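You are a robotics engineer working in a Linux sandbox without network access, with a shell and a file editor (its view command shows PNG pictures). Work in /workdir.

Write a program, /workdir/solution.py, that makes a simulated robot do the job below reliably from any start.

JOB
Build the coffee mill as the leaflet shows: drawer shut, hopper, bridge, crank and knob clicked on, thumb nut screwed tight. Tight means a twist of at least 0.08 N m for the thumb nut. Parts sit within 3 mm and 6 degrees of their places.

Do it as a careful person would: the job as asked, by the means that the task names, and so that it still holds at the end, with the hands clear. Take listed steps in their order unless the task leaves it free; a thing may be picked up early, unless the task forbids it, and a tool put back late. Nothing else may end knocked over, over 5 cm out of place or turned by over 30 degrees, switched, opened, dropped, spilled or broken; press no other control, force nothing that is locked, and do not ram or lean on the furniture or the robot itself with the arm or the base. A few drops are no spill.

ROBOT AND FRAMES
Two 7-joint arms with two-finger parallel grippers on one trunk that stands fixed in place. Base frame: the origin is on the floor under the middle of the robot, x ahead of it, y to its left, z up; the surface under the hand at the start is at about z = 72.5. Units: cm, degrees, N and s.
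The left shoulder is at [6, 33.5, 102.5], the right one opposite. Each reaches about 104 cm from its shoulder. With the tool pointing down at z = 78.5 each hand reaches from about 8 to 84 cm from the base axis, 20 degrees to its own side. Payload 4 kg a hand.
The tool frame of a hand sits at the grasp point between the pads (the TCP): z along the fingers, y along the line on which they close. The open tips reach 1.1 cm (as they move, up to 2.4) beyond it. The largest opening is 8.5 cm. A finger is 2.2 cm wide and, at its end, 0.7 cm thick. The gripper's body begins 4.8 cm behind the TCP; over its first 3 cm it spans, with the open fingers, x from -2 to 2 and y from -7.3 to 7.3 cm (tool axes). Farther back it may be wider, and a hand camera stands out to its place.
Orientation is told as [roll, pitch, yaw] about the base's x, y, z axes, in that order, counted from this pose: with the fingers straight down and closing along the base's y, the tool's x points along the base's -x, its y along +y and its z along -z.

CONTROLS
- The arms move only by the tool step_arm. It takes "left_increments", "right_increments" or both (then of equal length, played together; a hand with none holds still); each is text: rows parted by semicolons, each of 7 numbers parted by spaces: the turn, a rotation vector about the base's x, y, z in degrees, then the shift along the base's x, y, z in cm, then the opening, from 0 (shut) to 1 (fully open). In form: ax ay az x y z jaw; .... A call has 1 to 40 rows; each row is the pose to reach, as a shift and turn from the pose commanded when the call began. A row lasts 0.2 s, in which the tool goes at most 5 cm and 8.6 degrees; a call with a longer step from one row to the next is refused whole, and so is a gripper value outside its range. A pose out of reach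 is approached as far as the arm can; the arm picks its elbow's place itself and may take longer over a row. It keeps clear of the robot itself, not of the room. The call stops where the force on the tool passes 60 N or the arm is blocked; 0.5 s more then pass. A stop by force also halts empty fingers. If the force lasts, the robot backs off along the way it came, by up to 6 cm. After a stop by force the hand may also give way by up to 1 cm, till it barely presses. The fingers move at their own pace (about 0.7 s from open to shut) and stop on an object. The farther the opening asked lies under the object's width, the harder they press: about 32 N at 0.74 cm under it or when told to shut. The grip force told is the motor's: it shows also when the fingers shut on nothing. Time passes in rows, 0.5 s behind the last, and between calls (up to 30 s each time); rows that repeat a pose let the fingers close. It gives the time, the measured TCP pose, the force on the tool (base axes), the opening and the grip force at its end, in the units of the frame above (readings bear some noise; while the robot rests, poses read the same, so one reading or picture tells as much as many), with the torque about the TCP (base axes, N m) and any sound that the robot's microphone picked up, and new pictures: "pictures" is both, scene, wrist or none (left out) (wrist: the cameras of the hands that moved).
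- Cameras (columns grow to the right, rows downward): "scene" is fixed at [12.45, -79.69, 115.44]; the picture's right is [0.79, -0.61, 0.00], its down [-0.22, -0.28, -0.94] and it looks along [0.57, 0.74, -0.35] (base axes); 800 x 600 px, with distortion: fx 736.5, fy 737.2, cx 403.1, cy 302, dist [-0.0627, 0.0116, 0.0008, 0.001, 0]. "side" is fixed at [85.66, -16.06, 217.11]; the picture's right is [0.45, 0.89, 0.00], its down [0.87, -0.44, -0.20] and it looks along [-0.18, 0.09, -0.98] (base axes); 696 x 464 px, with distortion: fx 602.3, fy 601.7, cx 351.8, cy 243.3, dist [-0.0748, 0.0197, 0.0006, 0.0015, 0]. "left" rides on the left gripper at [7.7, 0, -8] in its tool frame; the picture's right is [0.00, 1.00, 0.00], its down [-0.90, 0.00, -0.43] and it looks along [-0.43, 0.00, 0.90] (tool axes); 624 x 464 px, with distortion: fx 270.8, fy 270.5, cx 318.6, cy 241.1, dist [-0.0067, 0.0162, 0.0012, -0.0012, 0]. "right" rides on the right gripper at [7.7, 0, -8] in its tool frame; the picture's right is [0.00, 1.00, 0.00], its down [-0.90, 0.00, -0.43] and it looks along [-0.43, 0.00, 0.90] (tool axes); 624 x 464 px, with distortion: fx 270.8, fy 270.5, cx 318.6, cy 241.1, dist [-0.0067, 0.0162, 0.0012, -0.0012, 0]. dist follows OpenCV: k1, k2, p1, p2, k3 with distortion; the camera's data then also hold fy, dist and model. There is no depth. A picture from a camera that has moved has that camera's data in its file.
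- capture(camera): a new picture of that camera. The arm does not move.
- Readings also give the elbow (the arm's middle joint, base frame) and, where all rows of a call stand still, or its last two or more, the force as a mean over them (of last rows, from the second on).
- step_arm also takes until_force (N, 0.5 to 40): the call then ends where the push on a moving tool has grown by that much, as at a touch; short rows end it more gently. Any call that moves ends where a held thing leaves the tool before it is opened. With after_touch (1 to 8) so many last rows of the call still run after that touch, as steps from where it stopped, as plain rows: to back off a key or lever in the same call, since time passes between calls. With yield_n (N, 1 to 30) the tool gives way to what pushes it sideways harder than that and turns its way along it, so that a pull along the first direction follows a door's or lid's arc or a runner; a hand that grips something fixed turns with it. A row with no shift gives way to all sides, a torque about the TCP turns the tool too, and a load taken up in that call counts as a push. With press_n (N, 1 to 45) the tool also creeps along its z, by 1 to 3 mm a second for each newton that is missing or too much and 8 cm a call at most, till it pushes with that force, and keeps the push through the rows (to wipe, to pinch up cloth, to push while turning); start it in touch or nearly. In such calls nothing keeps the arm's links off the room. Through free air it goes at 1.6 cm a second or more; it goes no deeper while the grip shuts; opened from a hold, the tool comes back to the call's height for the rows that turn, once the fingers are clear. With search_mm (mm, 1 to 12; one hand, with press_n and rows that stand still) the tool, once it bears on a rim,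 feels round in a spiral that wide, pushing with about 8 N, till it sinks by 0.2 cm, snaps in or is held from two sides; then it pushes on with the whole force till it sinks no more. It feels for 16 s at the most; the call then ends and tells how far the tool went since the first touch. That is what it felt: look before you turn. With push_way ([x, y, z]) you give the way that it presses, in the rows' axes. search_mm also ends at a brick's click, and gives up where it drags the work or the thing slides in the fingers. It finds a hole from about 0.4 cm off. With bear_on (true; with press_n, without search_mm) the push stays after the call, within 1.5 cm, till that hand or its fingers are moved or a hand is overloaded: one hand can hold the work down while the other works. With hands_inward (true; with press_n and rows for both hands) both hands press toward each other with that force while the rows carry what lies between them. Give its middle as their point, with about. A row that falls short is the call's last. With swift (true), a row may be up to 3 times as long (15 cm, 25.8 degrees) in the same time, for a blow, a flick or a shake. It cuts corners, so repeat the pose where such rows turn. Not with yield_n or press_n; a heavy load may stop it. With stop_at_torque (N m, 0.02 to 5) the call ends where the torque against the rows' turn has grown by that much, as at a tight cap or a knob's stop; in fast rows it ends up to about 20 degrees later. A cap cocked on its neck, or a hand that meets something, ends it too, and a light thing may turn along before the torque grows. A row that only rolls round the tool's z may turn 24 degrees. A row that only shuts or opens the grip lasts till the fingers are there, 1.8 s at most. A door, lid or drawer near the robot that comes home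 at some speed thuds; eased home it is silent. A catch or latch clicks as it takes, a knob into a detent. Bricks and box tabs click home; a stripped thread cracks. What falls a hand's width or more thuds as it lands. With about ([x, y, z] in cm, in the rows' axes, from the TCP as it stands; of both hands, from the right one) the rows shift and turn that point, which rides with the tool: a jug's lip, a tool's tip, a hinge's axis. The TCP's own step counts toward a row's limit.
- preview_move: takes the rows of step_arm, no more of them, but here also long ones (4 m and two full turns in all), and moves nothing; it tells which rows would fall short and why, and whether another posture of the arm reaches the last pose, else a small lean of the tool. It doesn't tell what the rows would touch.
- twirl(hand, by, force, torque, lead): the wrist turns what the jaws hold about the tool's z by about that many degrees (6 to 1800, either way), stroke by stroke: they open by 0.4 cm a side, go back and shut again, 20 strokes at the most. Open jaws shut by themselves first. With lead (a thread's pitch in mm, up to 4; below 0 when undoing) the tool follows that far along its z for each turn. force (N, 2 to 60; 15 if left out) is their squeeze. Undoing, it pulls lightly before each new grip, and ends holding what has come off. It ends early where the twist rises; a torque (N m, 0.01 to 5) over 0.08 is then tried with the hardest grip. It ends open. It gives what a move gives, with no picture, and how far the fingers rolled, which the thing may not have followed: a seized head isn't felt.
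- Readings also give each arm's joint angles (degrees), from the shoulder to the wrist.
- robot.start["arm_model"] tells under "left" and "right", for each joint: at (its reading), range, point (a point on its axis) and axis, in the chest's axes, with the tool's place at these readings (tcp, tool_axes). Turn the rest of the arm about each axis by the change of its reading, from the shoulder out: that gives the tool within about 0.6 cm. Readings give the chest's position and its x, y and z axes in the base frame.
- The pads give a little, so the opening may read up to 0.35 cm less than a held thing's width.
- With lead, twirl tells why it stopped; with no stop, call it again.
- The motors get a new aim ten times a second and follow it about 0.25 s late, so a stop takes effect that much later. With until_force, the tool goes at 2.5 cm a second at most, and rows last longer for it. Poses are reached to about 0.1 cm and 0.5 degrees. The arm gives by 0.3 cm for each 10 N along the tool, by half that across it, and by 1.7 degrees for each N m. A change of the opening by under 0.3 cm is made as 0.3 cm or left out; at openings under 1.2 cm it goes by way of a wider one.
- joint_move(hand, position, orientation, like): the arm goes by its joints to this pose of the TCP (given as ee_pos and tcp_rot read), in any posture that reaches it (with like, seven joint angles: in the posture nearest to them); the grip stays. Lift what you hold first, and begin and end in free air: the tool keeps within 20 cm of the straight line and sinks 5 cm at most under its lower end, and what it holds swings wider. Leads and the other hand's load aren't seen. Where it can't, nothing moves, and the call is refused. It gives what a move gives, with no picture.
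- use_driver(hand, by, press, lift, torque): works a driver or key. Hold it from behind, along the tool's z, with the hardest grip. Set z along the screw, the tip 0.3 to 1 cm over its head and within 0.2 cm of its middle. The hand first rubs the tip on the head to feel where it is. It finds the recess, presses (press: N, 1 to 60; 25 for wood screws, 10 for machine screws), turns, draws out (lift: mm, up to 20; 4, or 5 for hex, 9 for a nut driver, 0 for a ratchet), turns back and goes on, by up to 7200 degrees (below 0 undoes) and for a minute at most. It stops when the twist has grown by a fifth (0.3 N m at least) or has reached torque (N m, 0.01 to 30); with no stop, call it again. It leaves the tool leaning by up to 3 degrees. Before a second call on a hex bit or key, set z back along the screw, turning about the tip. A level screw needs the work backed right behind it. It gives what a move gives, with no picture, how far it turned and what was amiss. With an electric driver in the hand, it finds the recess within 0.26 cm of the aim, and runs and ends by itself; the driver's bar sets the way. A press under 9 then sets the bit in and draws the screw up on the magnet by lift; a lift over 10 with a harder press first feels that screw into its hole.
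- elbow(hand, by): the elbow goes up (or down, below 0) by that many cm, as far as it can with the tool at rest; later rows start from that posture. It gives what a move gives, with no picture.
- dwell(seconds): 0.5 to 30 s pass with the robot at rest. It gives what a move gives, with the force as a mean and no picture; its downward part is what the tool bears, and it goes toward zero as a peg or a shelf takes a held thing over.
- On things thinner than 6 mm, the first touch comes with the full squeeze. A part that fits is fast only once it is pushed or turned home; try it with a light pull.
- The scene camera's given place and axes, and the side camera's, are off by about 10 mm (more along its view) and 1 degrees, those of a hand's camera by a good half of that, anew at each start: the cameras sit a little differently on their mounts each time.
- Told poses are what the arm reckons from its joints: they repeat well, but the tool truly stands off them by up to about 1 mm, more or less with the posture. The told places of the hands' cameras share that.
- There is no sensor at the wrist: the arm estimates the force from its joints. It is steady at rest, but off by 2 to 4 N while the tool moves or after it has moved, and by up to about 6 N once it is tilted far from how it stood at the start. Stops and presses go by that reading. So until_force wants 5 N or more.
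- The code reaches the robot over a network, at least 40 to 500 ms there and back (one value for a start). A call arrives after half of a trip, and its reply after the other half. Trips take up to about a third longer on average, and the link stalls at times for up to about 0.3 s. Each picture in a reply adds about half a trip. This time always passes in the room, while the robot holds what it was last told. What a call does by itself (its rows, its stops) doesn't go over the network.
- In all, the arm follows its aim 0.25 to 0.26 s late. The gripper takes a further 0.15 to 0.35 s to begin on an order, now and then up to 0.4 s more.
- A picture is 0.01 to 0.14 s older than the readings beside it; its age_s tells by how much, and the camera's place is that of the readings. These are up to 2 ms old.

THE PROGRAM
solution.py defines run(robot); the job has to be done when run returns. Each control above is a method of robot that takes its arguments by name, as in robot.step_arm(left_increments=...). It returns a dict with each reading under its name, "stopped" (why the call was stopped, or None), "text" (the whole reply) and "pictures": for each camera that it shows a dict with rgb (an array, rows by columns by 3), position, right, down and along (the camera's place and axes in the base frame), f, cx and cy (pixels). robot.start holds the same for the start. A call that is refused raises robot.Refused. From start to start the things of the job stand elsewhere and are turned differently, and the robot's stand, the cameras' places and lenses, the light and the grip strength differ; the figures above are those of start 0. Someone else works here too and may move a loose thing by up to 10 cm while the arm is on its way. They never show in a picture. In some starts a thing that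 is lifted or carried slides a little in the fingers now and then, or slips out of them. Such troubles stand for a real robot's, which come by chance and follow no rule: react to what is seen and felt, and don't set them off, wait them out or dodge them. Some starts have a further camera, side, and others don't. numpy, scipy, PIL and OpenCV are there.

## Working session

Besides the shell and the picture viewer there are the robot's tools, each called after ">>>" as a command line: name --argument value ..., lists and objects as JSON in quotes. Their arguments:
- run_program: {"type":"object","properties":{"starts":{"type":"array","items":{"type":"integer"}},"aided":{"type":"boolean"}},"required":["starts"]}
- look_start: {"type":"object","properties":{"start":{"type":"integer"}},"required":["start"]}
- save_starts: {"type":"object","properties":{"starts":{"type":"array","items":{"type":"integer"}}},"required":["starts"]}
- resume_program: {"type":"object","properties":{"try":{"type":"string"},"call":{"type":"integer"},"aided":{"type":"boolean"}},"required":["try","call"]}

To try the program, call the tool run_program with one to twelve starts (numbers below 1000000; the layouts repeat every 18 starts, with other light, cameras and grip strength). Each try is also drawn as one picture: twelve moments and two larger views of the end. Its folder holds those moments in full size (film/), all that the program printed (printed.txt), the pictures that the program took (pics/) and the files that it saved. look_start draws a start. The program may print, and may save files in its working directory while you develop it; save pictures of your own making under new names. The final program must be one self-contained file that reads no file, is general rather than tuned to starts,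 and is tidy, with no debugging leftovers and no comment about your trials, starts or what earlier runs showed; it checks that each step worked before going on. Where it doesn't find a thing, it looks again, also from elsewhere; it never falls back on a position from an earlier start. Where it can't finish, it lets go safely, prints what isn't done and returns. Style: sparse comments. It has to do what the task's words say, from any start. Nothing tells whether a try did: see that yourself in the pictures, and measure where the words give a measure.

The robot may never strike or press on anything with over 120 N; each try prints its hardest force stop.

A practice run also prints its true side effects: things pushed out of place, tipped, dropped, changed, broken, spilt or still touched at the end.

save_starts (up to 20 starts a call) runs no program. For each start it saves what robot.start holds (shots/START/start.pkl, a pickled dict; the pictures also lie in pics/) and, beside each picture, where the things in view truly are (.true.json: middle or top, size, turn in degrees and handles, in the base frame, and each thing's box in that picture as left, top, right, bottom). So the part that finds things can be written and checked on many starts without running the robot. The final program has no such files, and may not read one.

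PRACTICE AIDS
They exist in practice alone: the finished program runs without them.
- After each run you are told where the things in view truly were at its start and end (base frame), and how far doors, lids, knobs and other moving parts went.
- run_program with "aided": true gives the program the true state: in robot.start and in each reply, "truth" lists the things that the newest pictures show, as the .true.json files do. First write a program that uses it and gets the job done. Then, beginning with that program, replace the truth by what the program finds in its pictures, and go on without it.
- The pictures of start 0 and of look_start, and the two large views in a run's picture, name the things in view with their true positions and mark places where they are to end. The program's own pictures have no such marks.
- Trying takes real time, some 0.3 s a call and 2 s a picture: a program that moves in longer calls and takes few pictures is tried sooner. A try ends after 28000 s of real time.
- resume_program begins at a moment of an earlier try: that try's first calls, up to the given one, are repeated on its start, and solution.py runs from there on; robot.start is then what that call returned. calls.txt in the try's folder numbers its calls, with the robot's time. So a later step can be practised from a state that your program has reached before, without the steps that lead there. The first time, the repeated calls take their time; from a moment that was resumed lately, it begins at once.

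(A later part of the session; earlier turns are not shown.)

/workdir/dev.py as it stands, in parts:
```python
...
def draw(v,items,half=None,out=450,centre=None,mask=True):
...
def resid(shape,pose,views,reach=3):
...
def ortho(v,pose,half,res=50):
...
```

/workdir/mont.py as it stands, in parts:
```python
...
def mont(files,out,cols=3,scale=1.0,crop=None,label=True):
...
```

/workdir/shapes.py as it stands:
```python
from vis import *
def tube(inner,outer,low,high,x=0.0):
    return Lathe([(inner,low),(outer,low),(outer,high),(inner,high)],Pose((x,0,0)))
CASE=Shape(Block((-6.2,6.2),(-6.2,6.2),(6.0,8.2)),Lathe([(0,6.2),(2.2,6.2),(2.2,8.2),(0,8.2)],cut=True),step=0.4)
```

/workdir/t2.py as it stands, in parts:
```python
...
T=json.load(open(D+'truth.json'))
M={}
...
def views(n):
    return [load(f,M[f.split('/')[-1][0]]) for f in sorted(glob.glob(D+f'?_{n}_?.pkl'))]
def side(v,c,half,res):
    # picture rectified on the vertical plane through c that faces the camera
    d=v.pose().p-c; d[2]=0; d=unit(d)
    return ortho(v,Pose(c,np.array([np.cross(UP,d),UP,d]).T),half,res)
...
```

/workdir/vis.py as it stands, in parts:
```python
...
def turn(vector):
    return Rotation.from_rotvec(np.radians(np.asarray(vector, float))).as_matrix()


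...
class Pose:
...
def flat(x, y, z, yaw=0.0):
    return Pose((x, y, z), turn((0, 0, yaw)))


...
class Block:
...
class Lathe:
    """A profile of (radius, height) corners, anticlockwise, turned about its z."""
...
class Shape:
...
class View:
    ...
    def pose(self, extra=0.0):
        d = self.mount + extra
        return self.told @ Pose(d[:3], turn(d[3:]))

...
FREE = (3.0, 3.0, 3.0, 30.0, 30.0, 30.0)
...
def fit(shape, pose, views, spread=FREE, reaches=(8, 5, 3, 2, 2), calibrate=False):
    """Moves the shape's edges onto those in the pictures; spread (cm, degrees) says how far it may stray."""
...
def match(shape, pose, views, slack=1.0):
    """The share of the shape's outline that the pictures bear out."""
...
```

View /workdir/v/m.png

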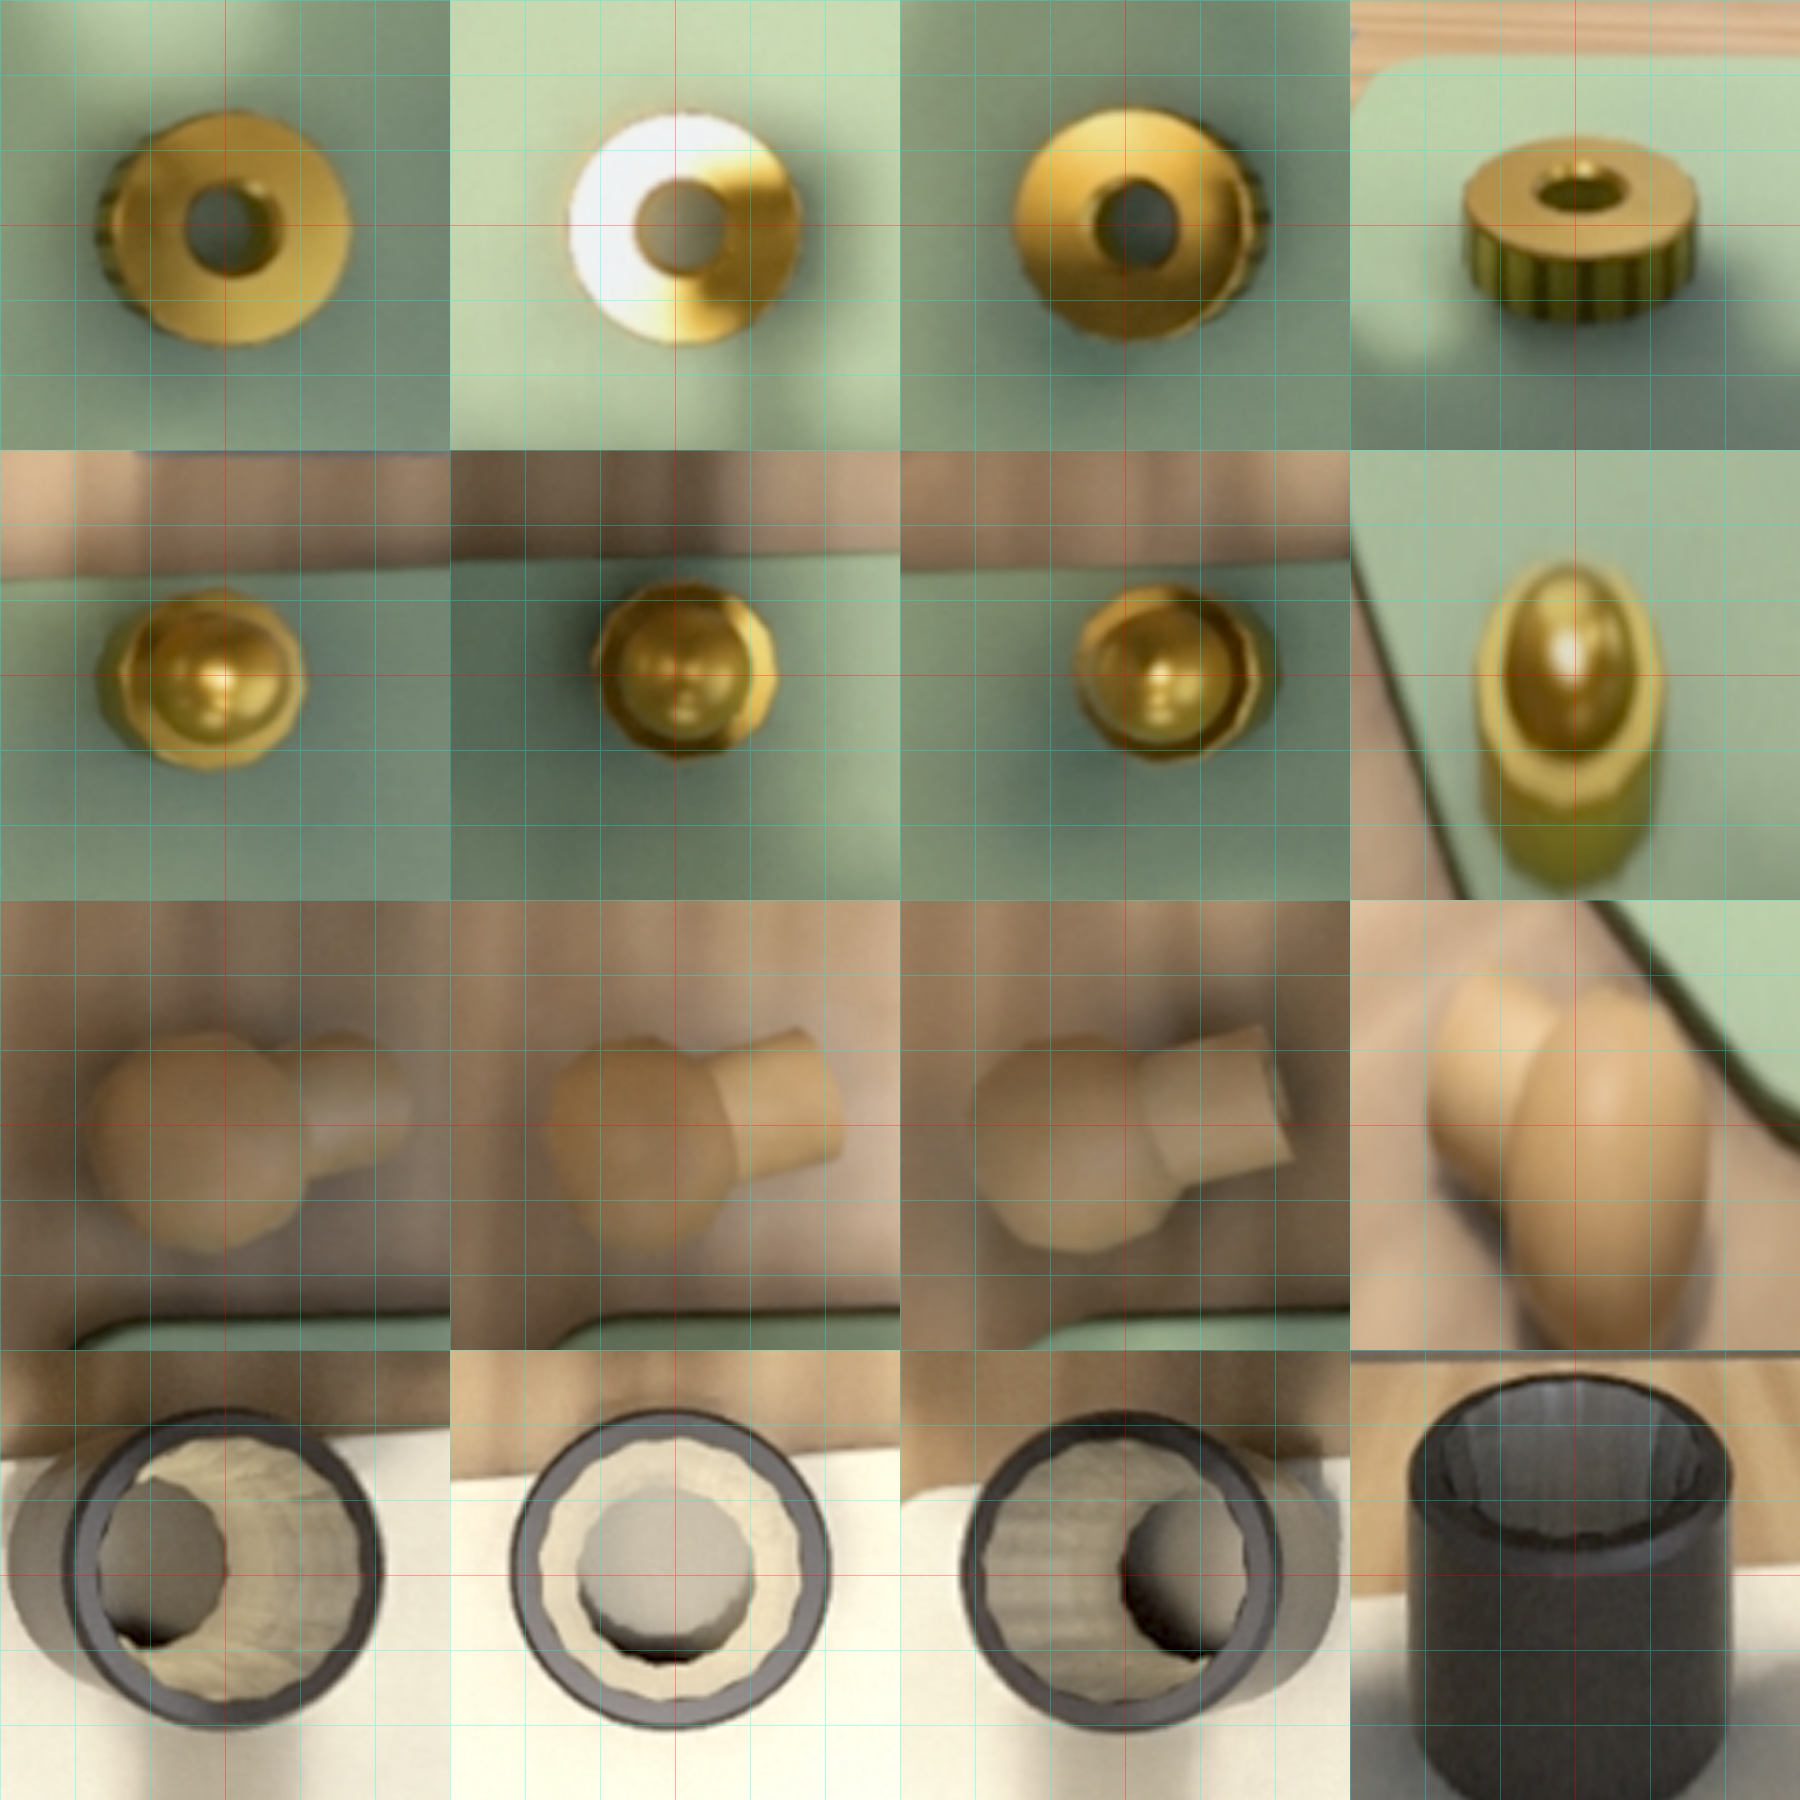

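```bash
cd /workdir; cat > t3.py <<'E'
from t2 import *
ims=[]
for n,full,zt in [('crank','mill crank',74.2),('bridge','bearing bridge',74.7),('hopper','bean hopper',77.1)]:
    c=np.array(T[full]['centre']); V=views(n)
    top=flat(c[0],c[1],zt,T[full]['yaw'])
    d=top.R[:,1]*np.sign(top.R[:,1]@(V[3].pose().p-c))
    ims+=[ortho(v,top,6,50) for v in V[1:2]]+[ortho(V[0],top,6,50),ortho(V[3],Pose(c,np.array([np.cross(UP,d),UP,d]).T),6,50) if n!='hopper' else side(V[3],c,6,50)]
mont(ims,'v/m.png',3)
ims=[]
V=views('drawer'); t=T['grounds drawer']; c=np.array(t['centre'])
top=flat(c[0],c[1],77.0,t['yaw'])
ims+=[ortho(v,top,8,37.5) for v in V[:2]]
ims+=[cv2.resize(v.rgb[100:380,180:460,::-1],(600,600),interpolation=cv2.INTER_CUBIC) for v in V[2:]]
V=views('case'); 
ims+=[ortho(V[-1],M['rcase']@Pose((0,-6,4),turn((90,0,0))),8,37.5)]
V=views('spindle'); c=np.array(T['burr spindle']['centre'])
ims+=[side(V[3],c+[0,0,4],3,100),side(V[4],c+[0,0,-3],4,75),ortho(V[1],Pose(c+[0,0,5.0]),2,150)]
mont(ims,'v/m2.png',3)
E
python3 t3.py
```

```text
(no output)
```

View /workdir/v/m.png

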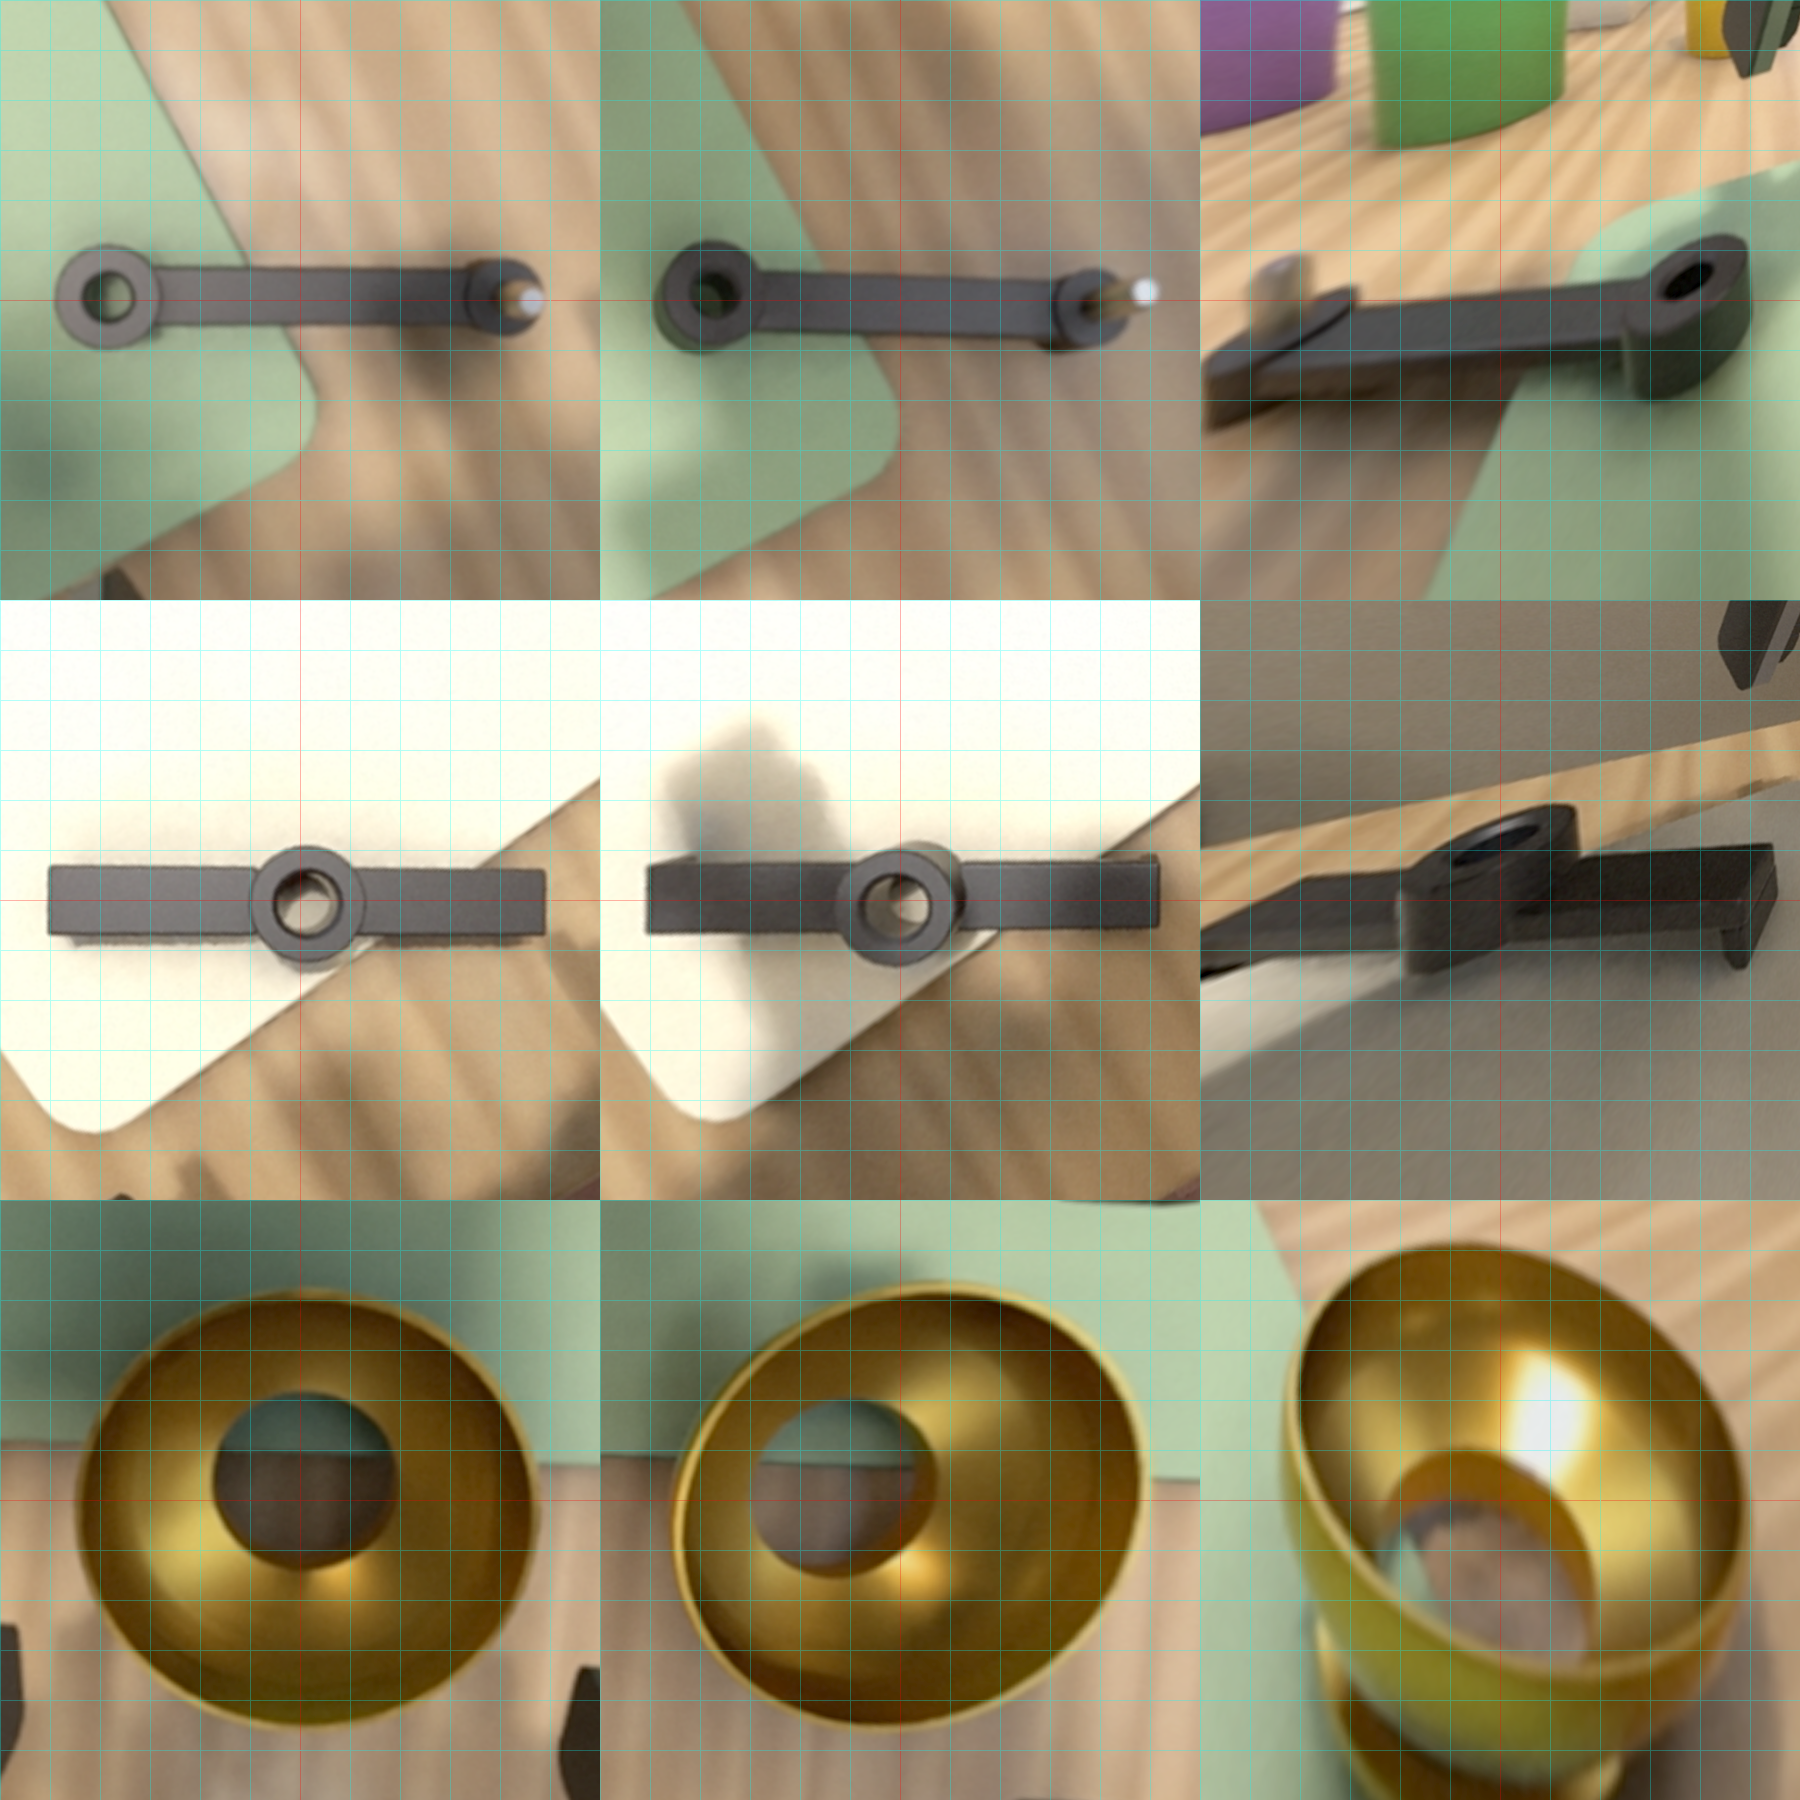

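View /workdir/v/m2.png

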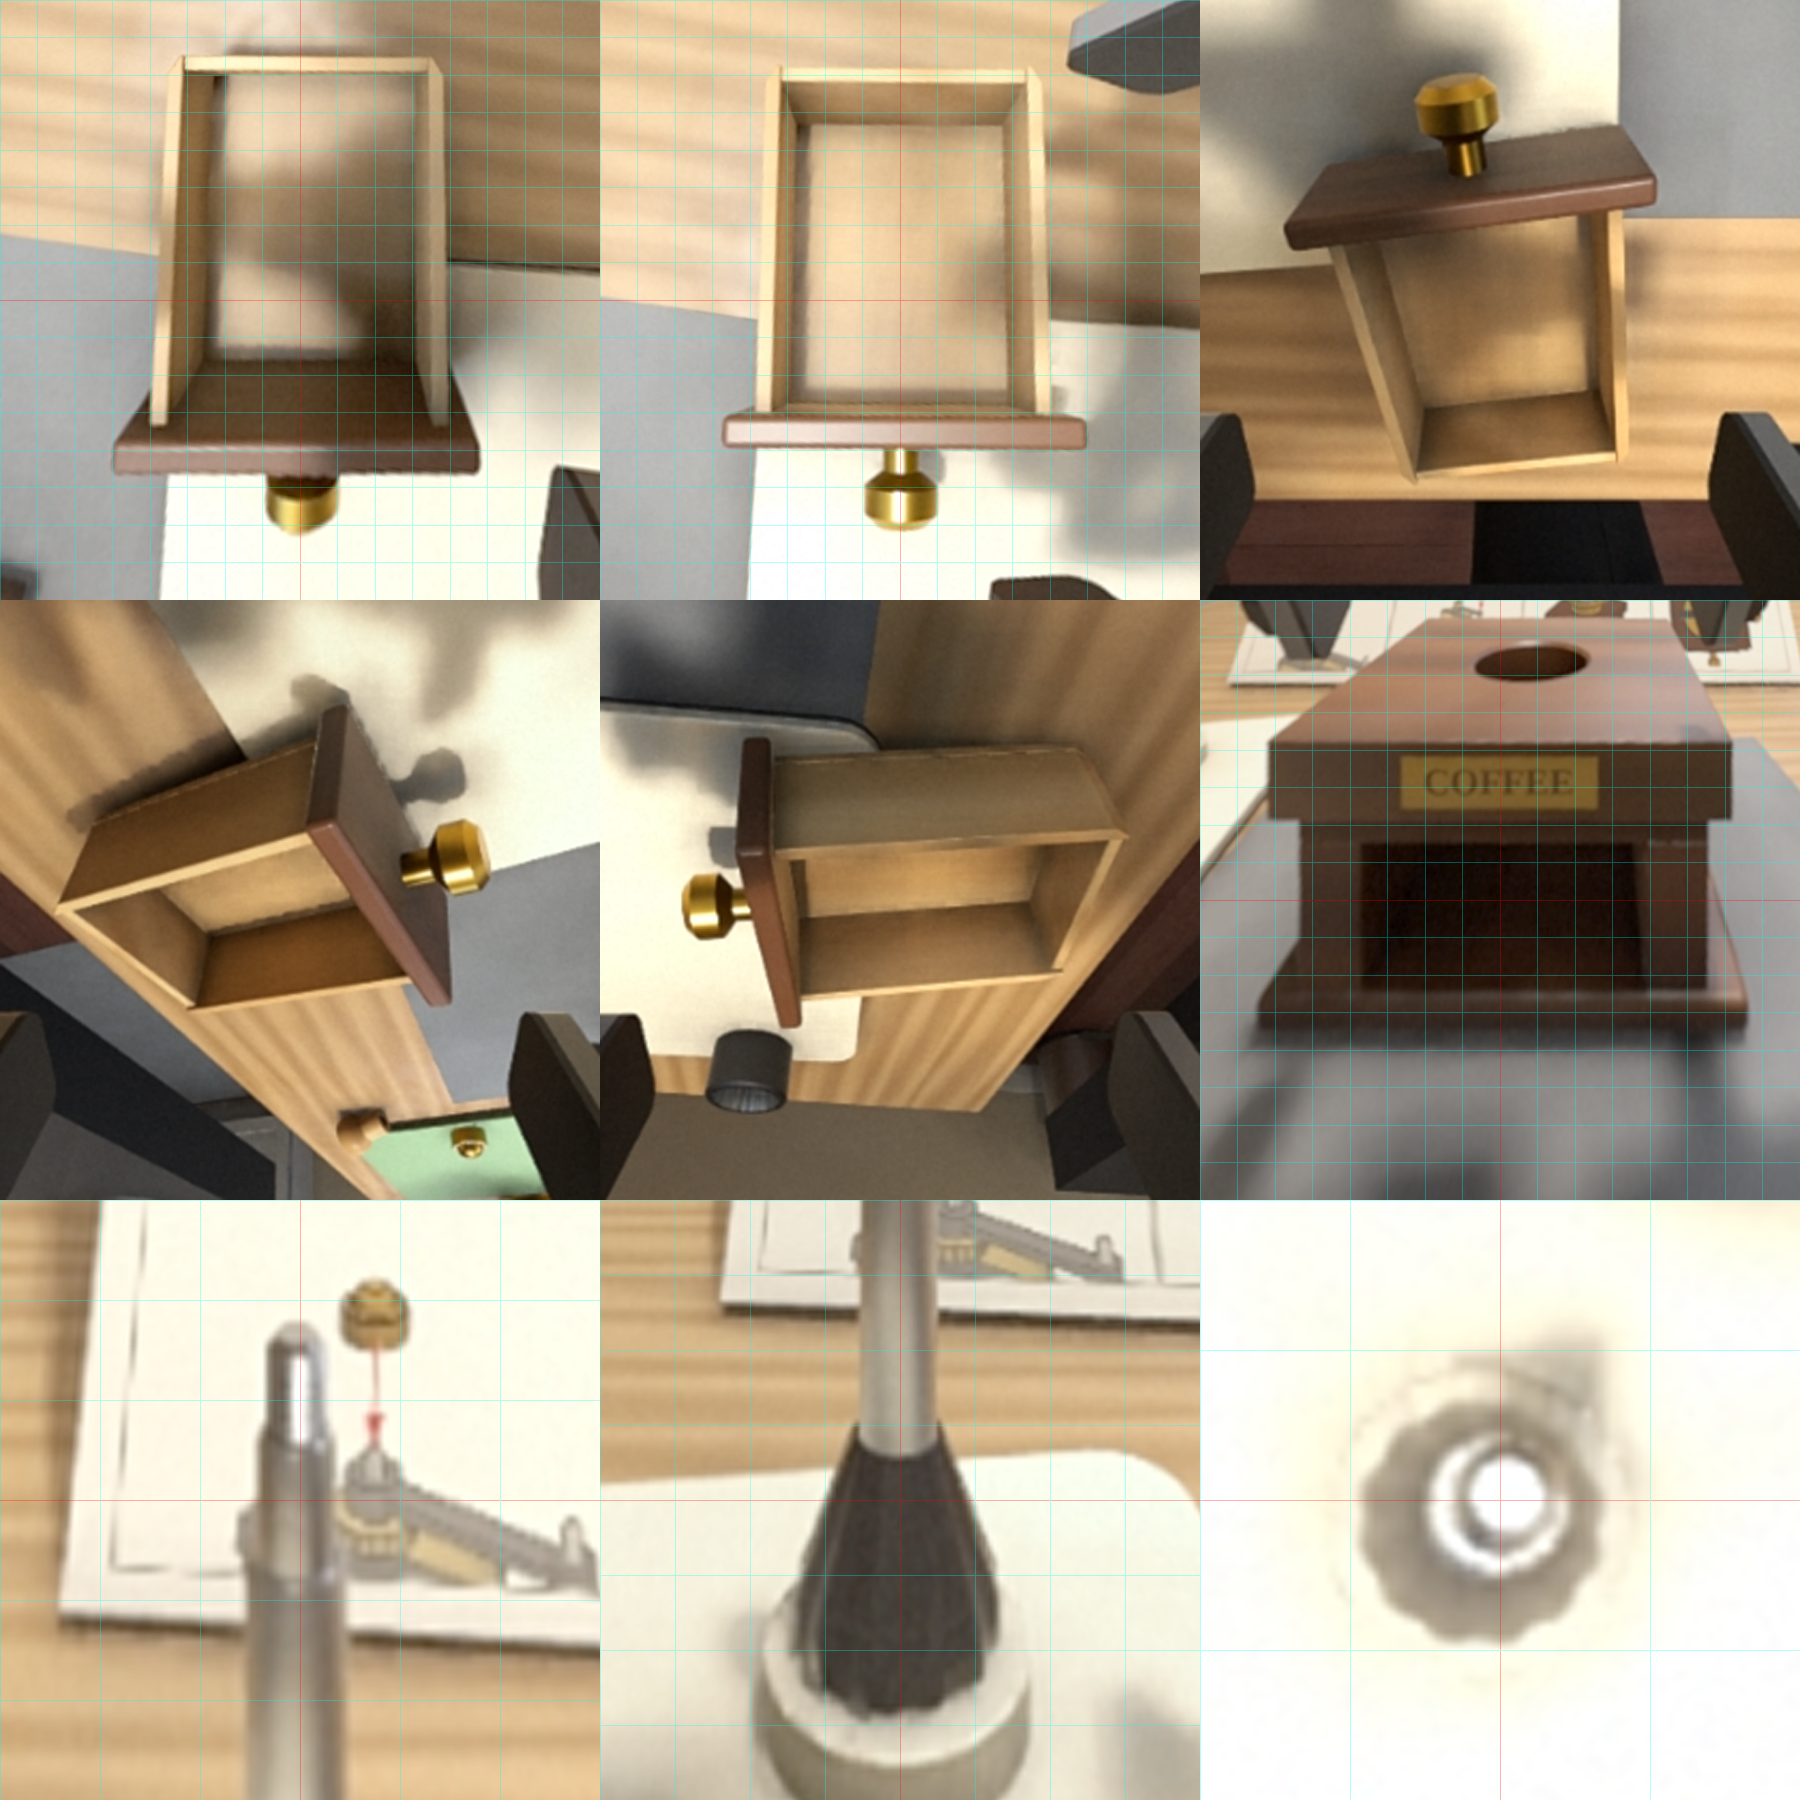

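```bash
cd /workdir; cat > shapes.py <<'E'
from vis import *
def tube(inner, outer, low, high, x=0.0, cut=False):
    return Lathe([(inner, low), (outer, low), (outer, high), (inner, high)], Pose((x, 0, 0)), cut)

CASE = Shape(Block((-6.2, 6.2), (-6.2, 6.2), (6.05, 8.2)), Block((-5.7, 5.7), (-5.4, 5.7), (1.0, 6.1)),
             Block((-6.55, 6.55), (-6.0, 6.55), (0.0, 1.0)), Block((-3.85, 3.85), (-5.4, 4.5), (1.0, 5.0), cut=True),
             tube(0, 2.2, 6.2, 8.2, cut=True), step=0.4)
DRAWER = Shape(Block((-3.7, 3.7), (-0.05, 9.4), (0.0, 3.5)), Block((-3.3, 3.3), (0.0, 9.0), (0.4, 3.5), cut=True),
               Block((-4.4, 4.4), (-0.7, 0.0), (0.0, 4.4)),
               Lathe([(0, 0.6), (0.45, 0.6), (0.45, 1.4), (1.0, 1.8), (1.0, 2.5), (0.7, 2.8), (0, 2.8)], Pose((0, 0, 2.0), turn((90, 0, 0)))), step=0.35)
RING = Shape(Lathe([(1.3, 0), (2.12, 0), (2.12, 3.0), (1.75, 3.0)]), step=0.2)
SPINDLE = Shape(Lathe([(0, 0), (0.35, 0), (0.35, 0.8), (1.3, 0.8), (1.3, 1.3), (0.58, 3.3), (0.5, 3.3), (0.5, 8.8), (0.39, 8.8), (0.39, 10.0), (0.3, 10.0), (0.3, 10.9), (0.18, 11.1), (0, 11.1)]), step=0.2)
HOPPER = Shape(Lathe([(2.2, 0), (3.1, 0), (3.1, 0.3), (2.6, 0.4), (2.6, 1.0), (3.5, 1.8), (4.2, 2.9), (4.5, 4.0), (4.3, 4.0), (4.0, 2.9), (3.3, 1.9), (2.2, 1.0)]), step=0.3)
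BRIDGE = Shape(Block((-5, 5), (-0.68, 0.68), (0.7, 1.4)), tube(0, 1.08, 0.4, 2.1), tube(0, 0.63, 0.4, 2.1, cut=True),
               Block((-5, -4.6), (-0.68, 0.68), (0, 0.8)), Block((4.6, 5), (-0.68, 0.68), (0, 0.8)), step=0.2)
COLLAR = Shape(tube(0.6, 1.53, 0, 0.8), step=0.15)
CRANK = Shape(tube(0.48, 1.0, 0, 1.1), Block((0.7, 7.5), (-0.55, 0.55), (0.3, 0.9)), tube(0, 0.78, 0, 1.0, 8.0), tube(0, 0.3, 0.9, 2.2, 8.0), step=0.2)
NUT = Shape(Lathe([(0, 0), (1.22, 0), (1.22, 1.1), (0.9, 1.1), (0.8, 1.45), (0.5, 1.7), (0, 1.8)]), step=0.15)
KNOB = Shape(Lathe([(0.35, 0), (0.88, 0), (0.88, 1.4), (1.25, 1.75), (1.42, 2.3), (1.3, 2.85), (0.95, 3.3), (0.45, 3.5), (0, 3.5), (0, 1.3), (0.35, 1.3)]), step=0.15)
NAMES={'case':('coffee mill case',CASE),'drawer':('grounds drawer',DRAWER),'ring':('burr ring',RING),'spindle':('burr spindle',SPINDLE),'hopper':('bean hopper',HOPPER),'bridge':('bearing bridge',BRIDGE),'collar':('notched collar',COLLAR),'crank':('mill crank',CRANK),'nut':('thumb nut',NUT),'knob':('crank knob',KNOB)}
E
cat > t4.py <<'E'
from t2 import *
import sys
def from_truth(n,t,V):
    S=NAMES[n][1]; mid=(S.low+S.high)/2
    best=None
    for a in (range(0,360,30) if t['tilt']>0 else [0]):
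        R=turn(t['tilt']*np.array([np.cos(np.radians(a)),np.sin(np.radians(a)),0]))@turn((0,0,t['yaw']))
        p=Pose(np.array(t['centre'])-R@mid,R)
        p=fit(S,p,V,FREE if t['tilt'] else (3,3,3,.02,.02,30),(10,6,4,3,2,2))
        s=match(S,p,V)
        if best is None or s>best[0]: best=(s,p)
    return best
if __name__=='__main__':
  ims=[]
  for n in sys.argv[1:]:
    full,S=NAMES[n]; V=views(n)
    if n=='case': V=[v for v in V if '/r_' in v.name]
    s,p=from_truth(n,T[full],V)
    print('==',n,'score %.2f'%s,p.p,p@((S.low+S.high)/2),T[full]['centre'],'tilt %.1f yaw %.1f'%(p.tilt,p.yaw),T[full]['tilt'],T[full]['yaw'],'low',(p@S.points)[:,2].min().round(2))
    resid(S,p,V,4)
    ims+=[draw(v,[(S,p)],mask=False) for v in (V[:2]+V[-2:])]
  mont(ims,'v/m.png',4)
E
python3 t4.py collar nut knob ring
```

```text
== collar score 0.65 [ 54.3   -27.029  73.298] [ 54.3   -27.029  73.698] [54.2, -27.0, 73.7] tilt 0.0 yaw -167.1 0 -156.0 low 73.3
0 39 clear 0.62 pt [-0.11  0.59  0.  ] move [-0.004  0.023 -0.006] rms 0.29
1 84 clear 0.81 pt [1.53 0.   0.  ] move [0.033 0.    0.006] rms 0.24
2 30 clear 0.89 pt [0.59 1.41 0.08] move [0.007 0.016 0.   ] rms 0.31
3 256 clear 0.90 pt [1.53 0.   0.8 ] move [-0.007  0.     0.018] rms 0.31
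4 100 clear 0.86 pt [0.6 0.  0.8] move [0.064 0.    0.023] rms 0.26
== nut score 0.55 [ 39.934 -24.992  73.13 ] [ 39.934 -24.992  74.022] [39.8, -25.0, 74.2] tilt 0.0 yaw -41.0 0 -36.0 low 73.13
0 70 clear 0.84 pt [-1.04  0.64  0.  ] move [-0.015  0.009 -0.068] rms 0.26
1 56 clear 0.76 pt [-0.97  0.74  0.08] move [-0.015  0.012  0.   ] rms 0.34
2 204 clear 0.84 pt [1.22 0.   1.1 ] move [ 0.009  0.    -0.005] rms 0.40
3 117 clear 0.78 pt [-0.22  0.87  1.1 ] move [-0.009  0.034  0.009] rms 0.35
4 12 clear 0.93 pt [-0.33  0.81  1.19] move [-0.015  0.037  0.011] rms 0.27
5 37 clear 0.82 pt [0.8  0.   1.45] move [0.012 0.    0.01 ] rms 0.29
== knob score 0.36 [ 34.79  -20.547  73.07 ] [ 33.204 -21.039  73.621] [33.1, -21.0, 73.7] tilt 71.7 yaw 72.3 78 110.0 low 72.24
0 15 clear 0.87 pt [0.35 0.   0.  ] move [-0.003  0.     0.002] rms 0.17
1 90 clear 0.63 pt [0.88 0.   0.  ] move [ 0.089  0.    -0.018] rms 0.31
2 62 clear 0.70 pt [0.7  0.54 0.08] move [-0.007 -0.005 -0.   ] rms 0.39
3 45 clear 0.43 pt [0.88 0.   1.4 ] move [0.034 0.    0.018] rms 0.31
4 18 clear 0.62 pt [0.91 0.24 1.46] move [ 0.014  0.004 -0.015] rms 0.25
5 37 clear 0.54 pt [1.25 0.   1.75] move [-0.01  -0.     0.008] rms 0.36
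6 32 clear 0.65 pt [1.17 0.49 1.82] move [ 0.041  0.017 -0.014] rms 0.30
7 19 clear 0.68 pt [1.29 0.59 2.3 ] move [-0.009 -0.004  0.001] rms 0.24
8 32 clear 0.64 pt [0.99 0.99 2.37] move [0.035 0.035 0.011] rms 0.33
9 18 clear 0.64 pt [0.78 1.04 2.85] move [0.009 0.013 0.007] rms 0.42
10 32 clear 0.51 pt [0.33 1.21 2.91] move [0.014 0.054 0.043] rms 0.38
11 38 clear 0.52 pt [0.15 0.94 3.3 ] move [0.001 0.007 0.012] rms 0.37
12 16 clear 0.49 pt [0.34 0.82 3.32] move [0.007 0.018 0.049] rms 0.26
13 12 clear 0.32 pt [0.11 0.44 3.5 ] move [0. 0. 0.] rms 0.45
== ring score 0.58 [42.744 22.773 73.4  ] [42.744 22.773 74.9  ] [42.8, 22.7, 74.8] tilt 0.0 yaw 4.6 0 5.0 low 73.4
0 90 clear 0.84 pt [1.3 0.  0. ] move [ 0.141 -0.     0.116] rms 0.30
1 80 clear 0.86 pt [-0.64  2.02  0.  ] move [-0.004  0.013  0.082] rms 0.26
2 90 clear 0.82 pt [-0.55  2.05  0.1 ] move [-0.003  0.013  0.   ] rms 0.33
3 268 clear 0.93 pt [2.12 0.   3.  ] move [ 0.025  0.    -0.054] rms 0.31
4 220 clear 0.84 pt [1.75 0.   3.  ] move [-0.048  0.     0.057] rms 0.30
```

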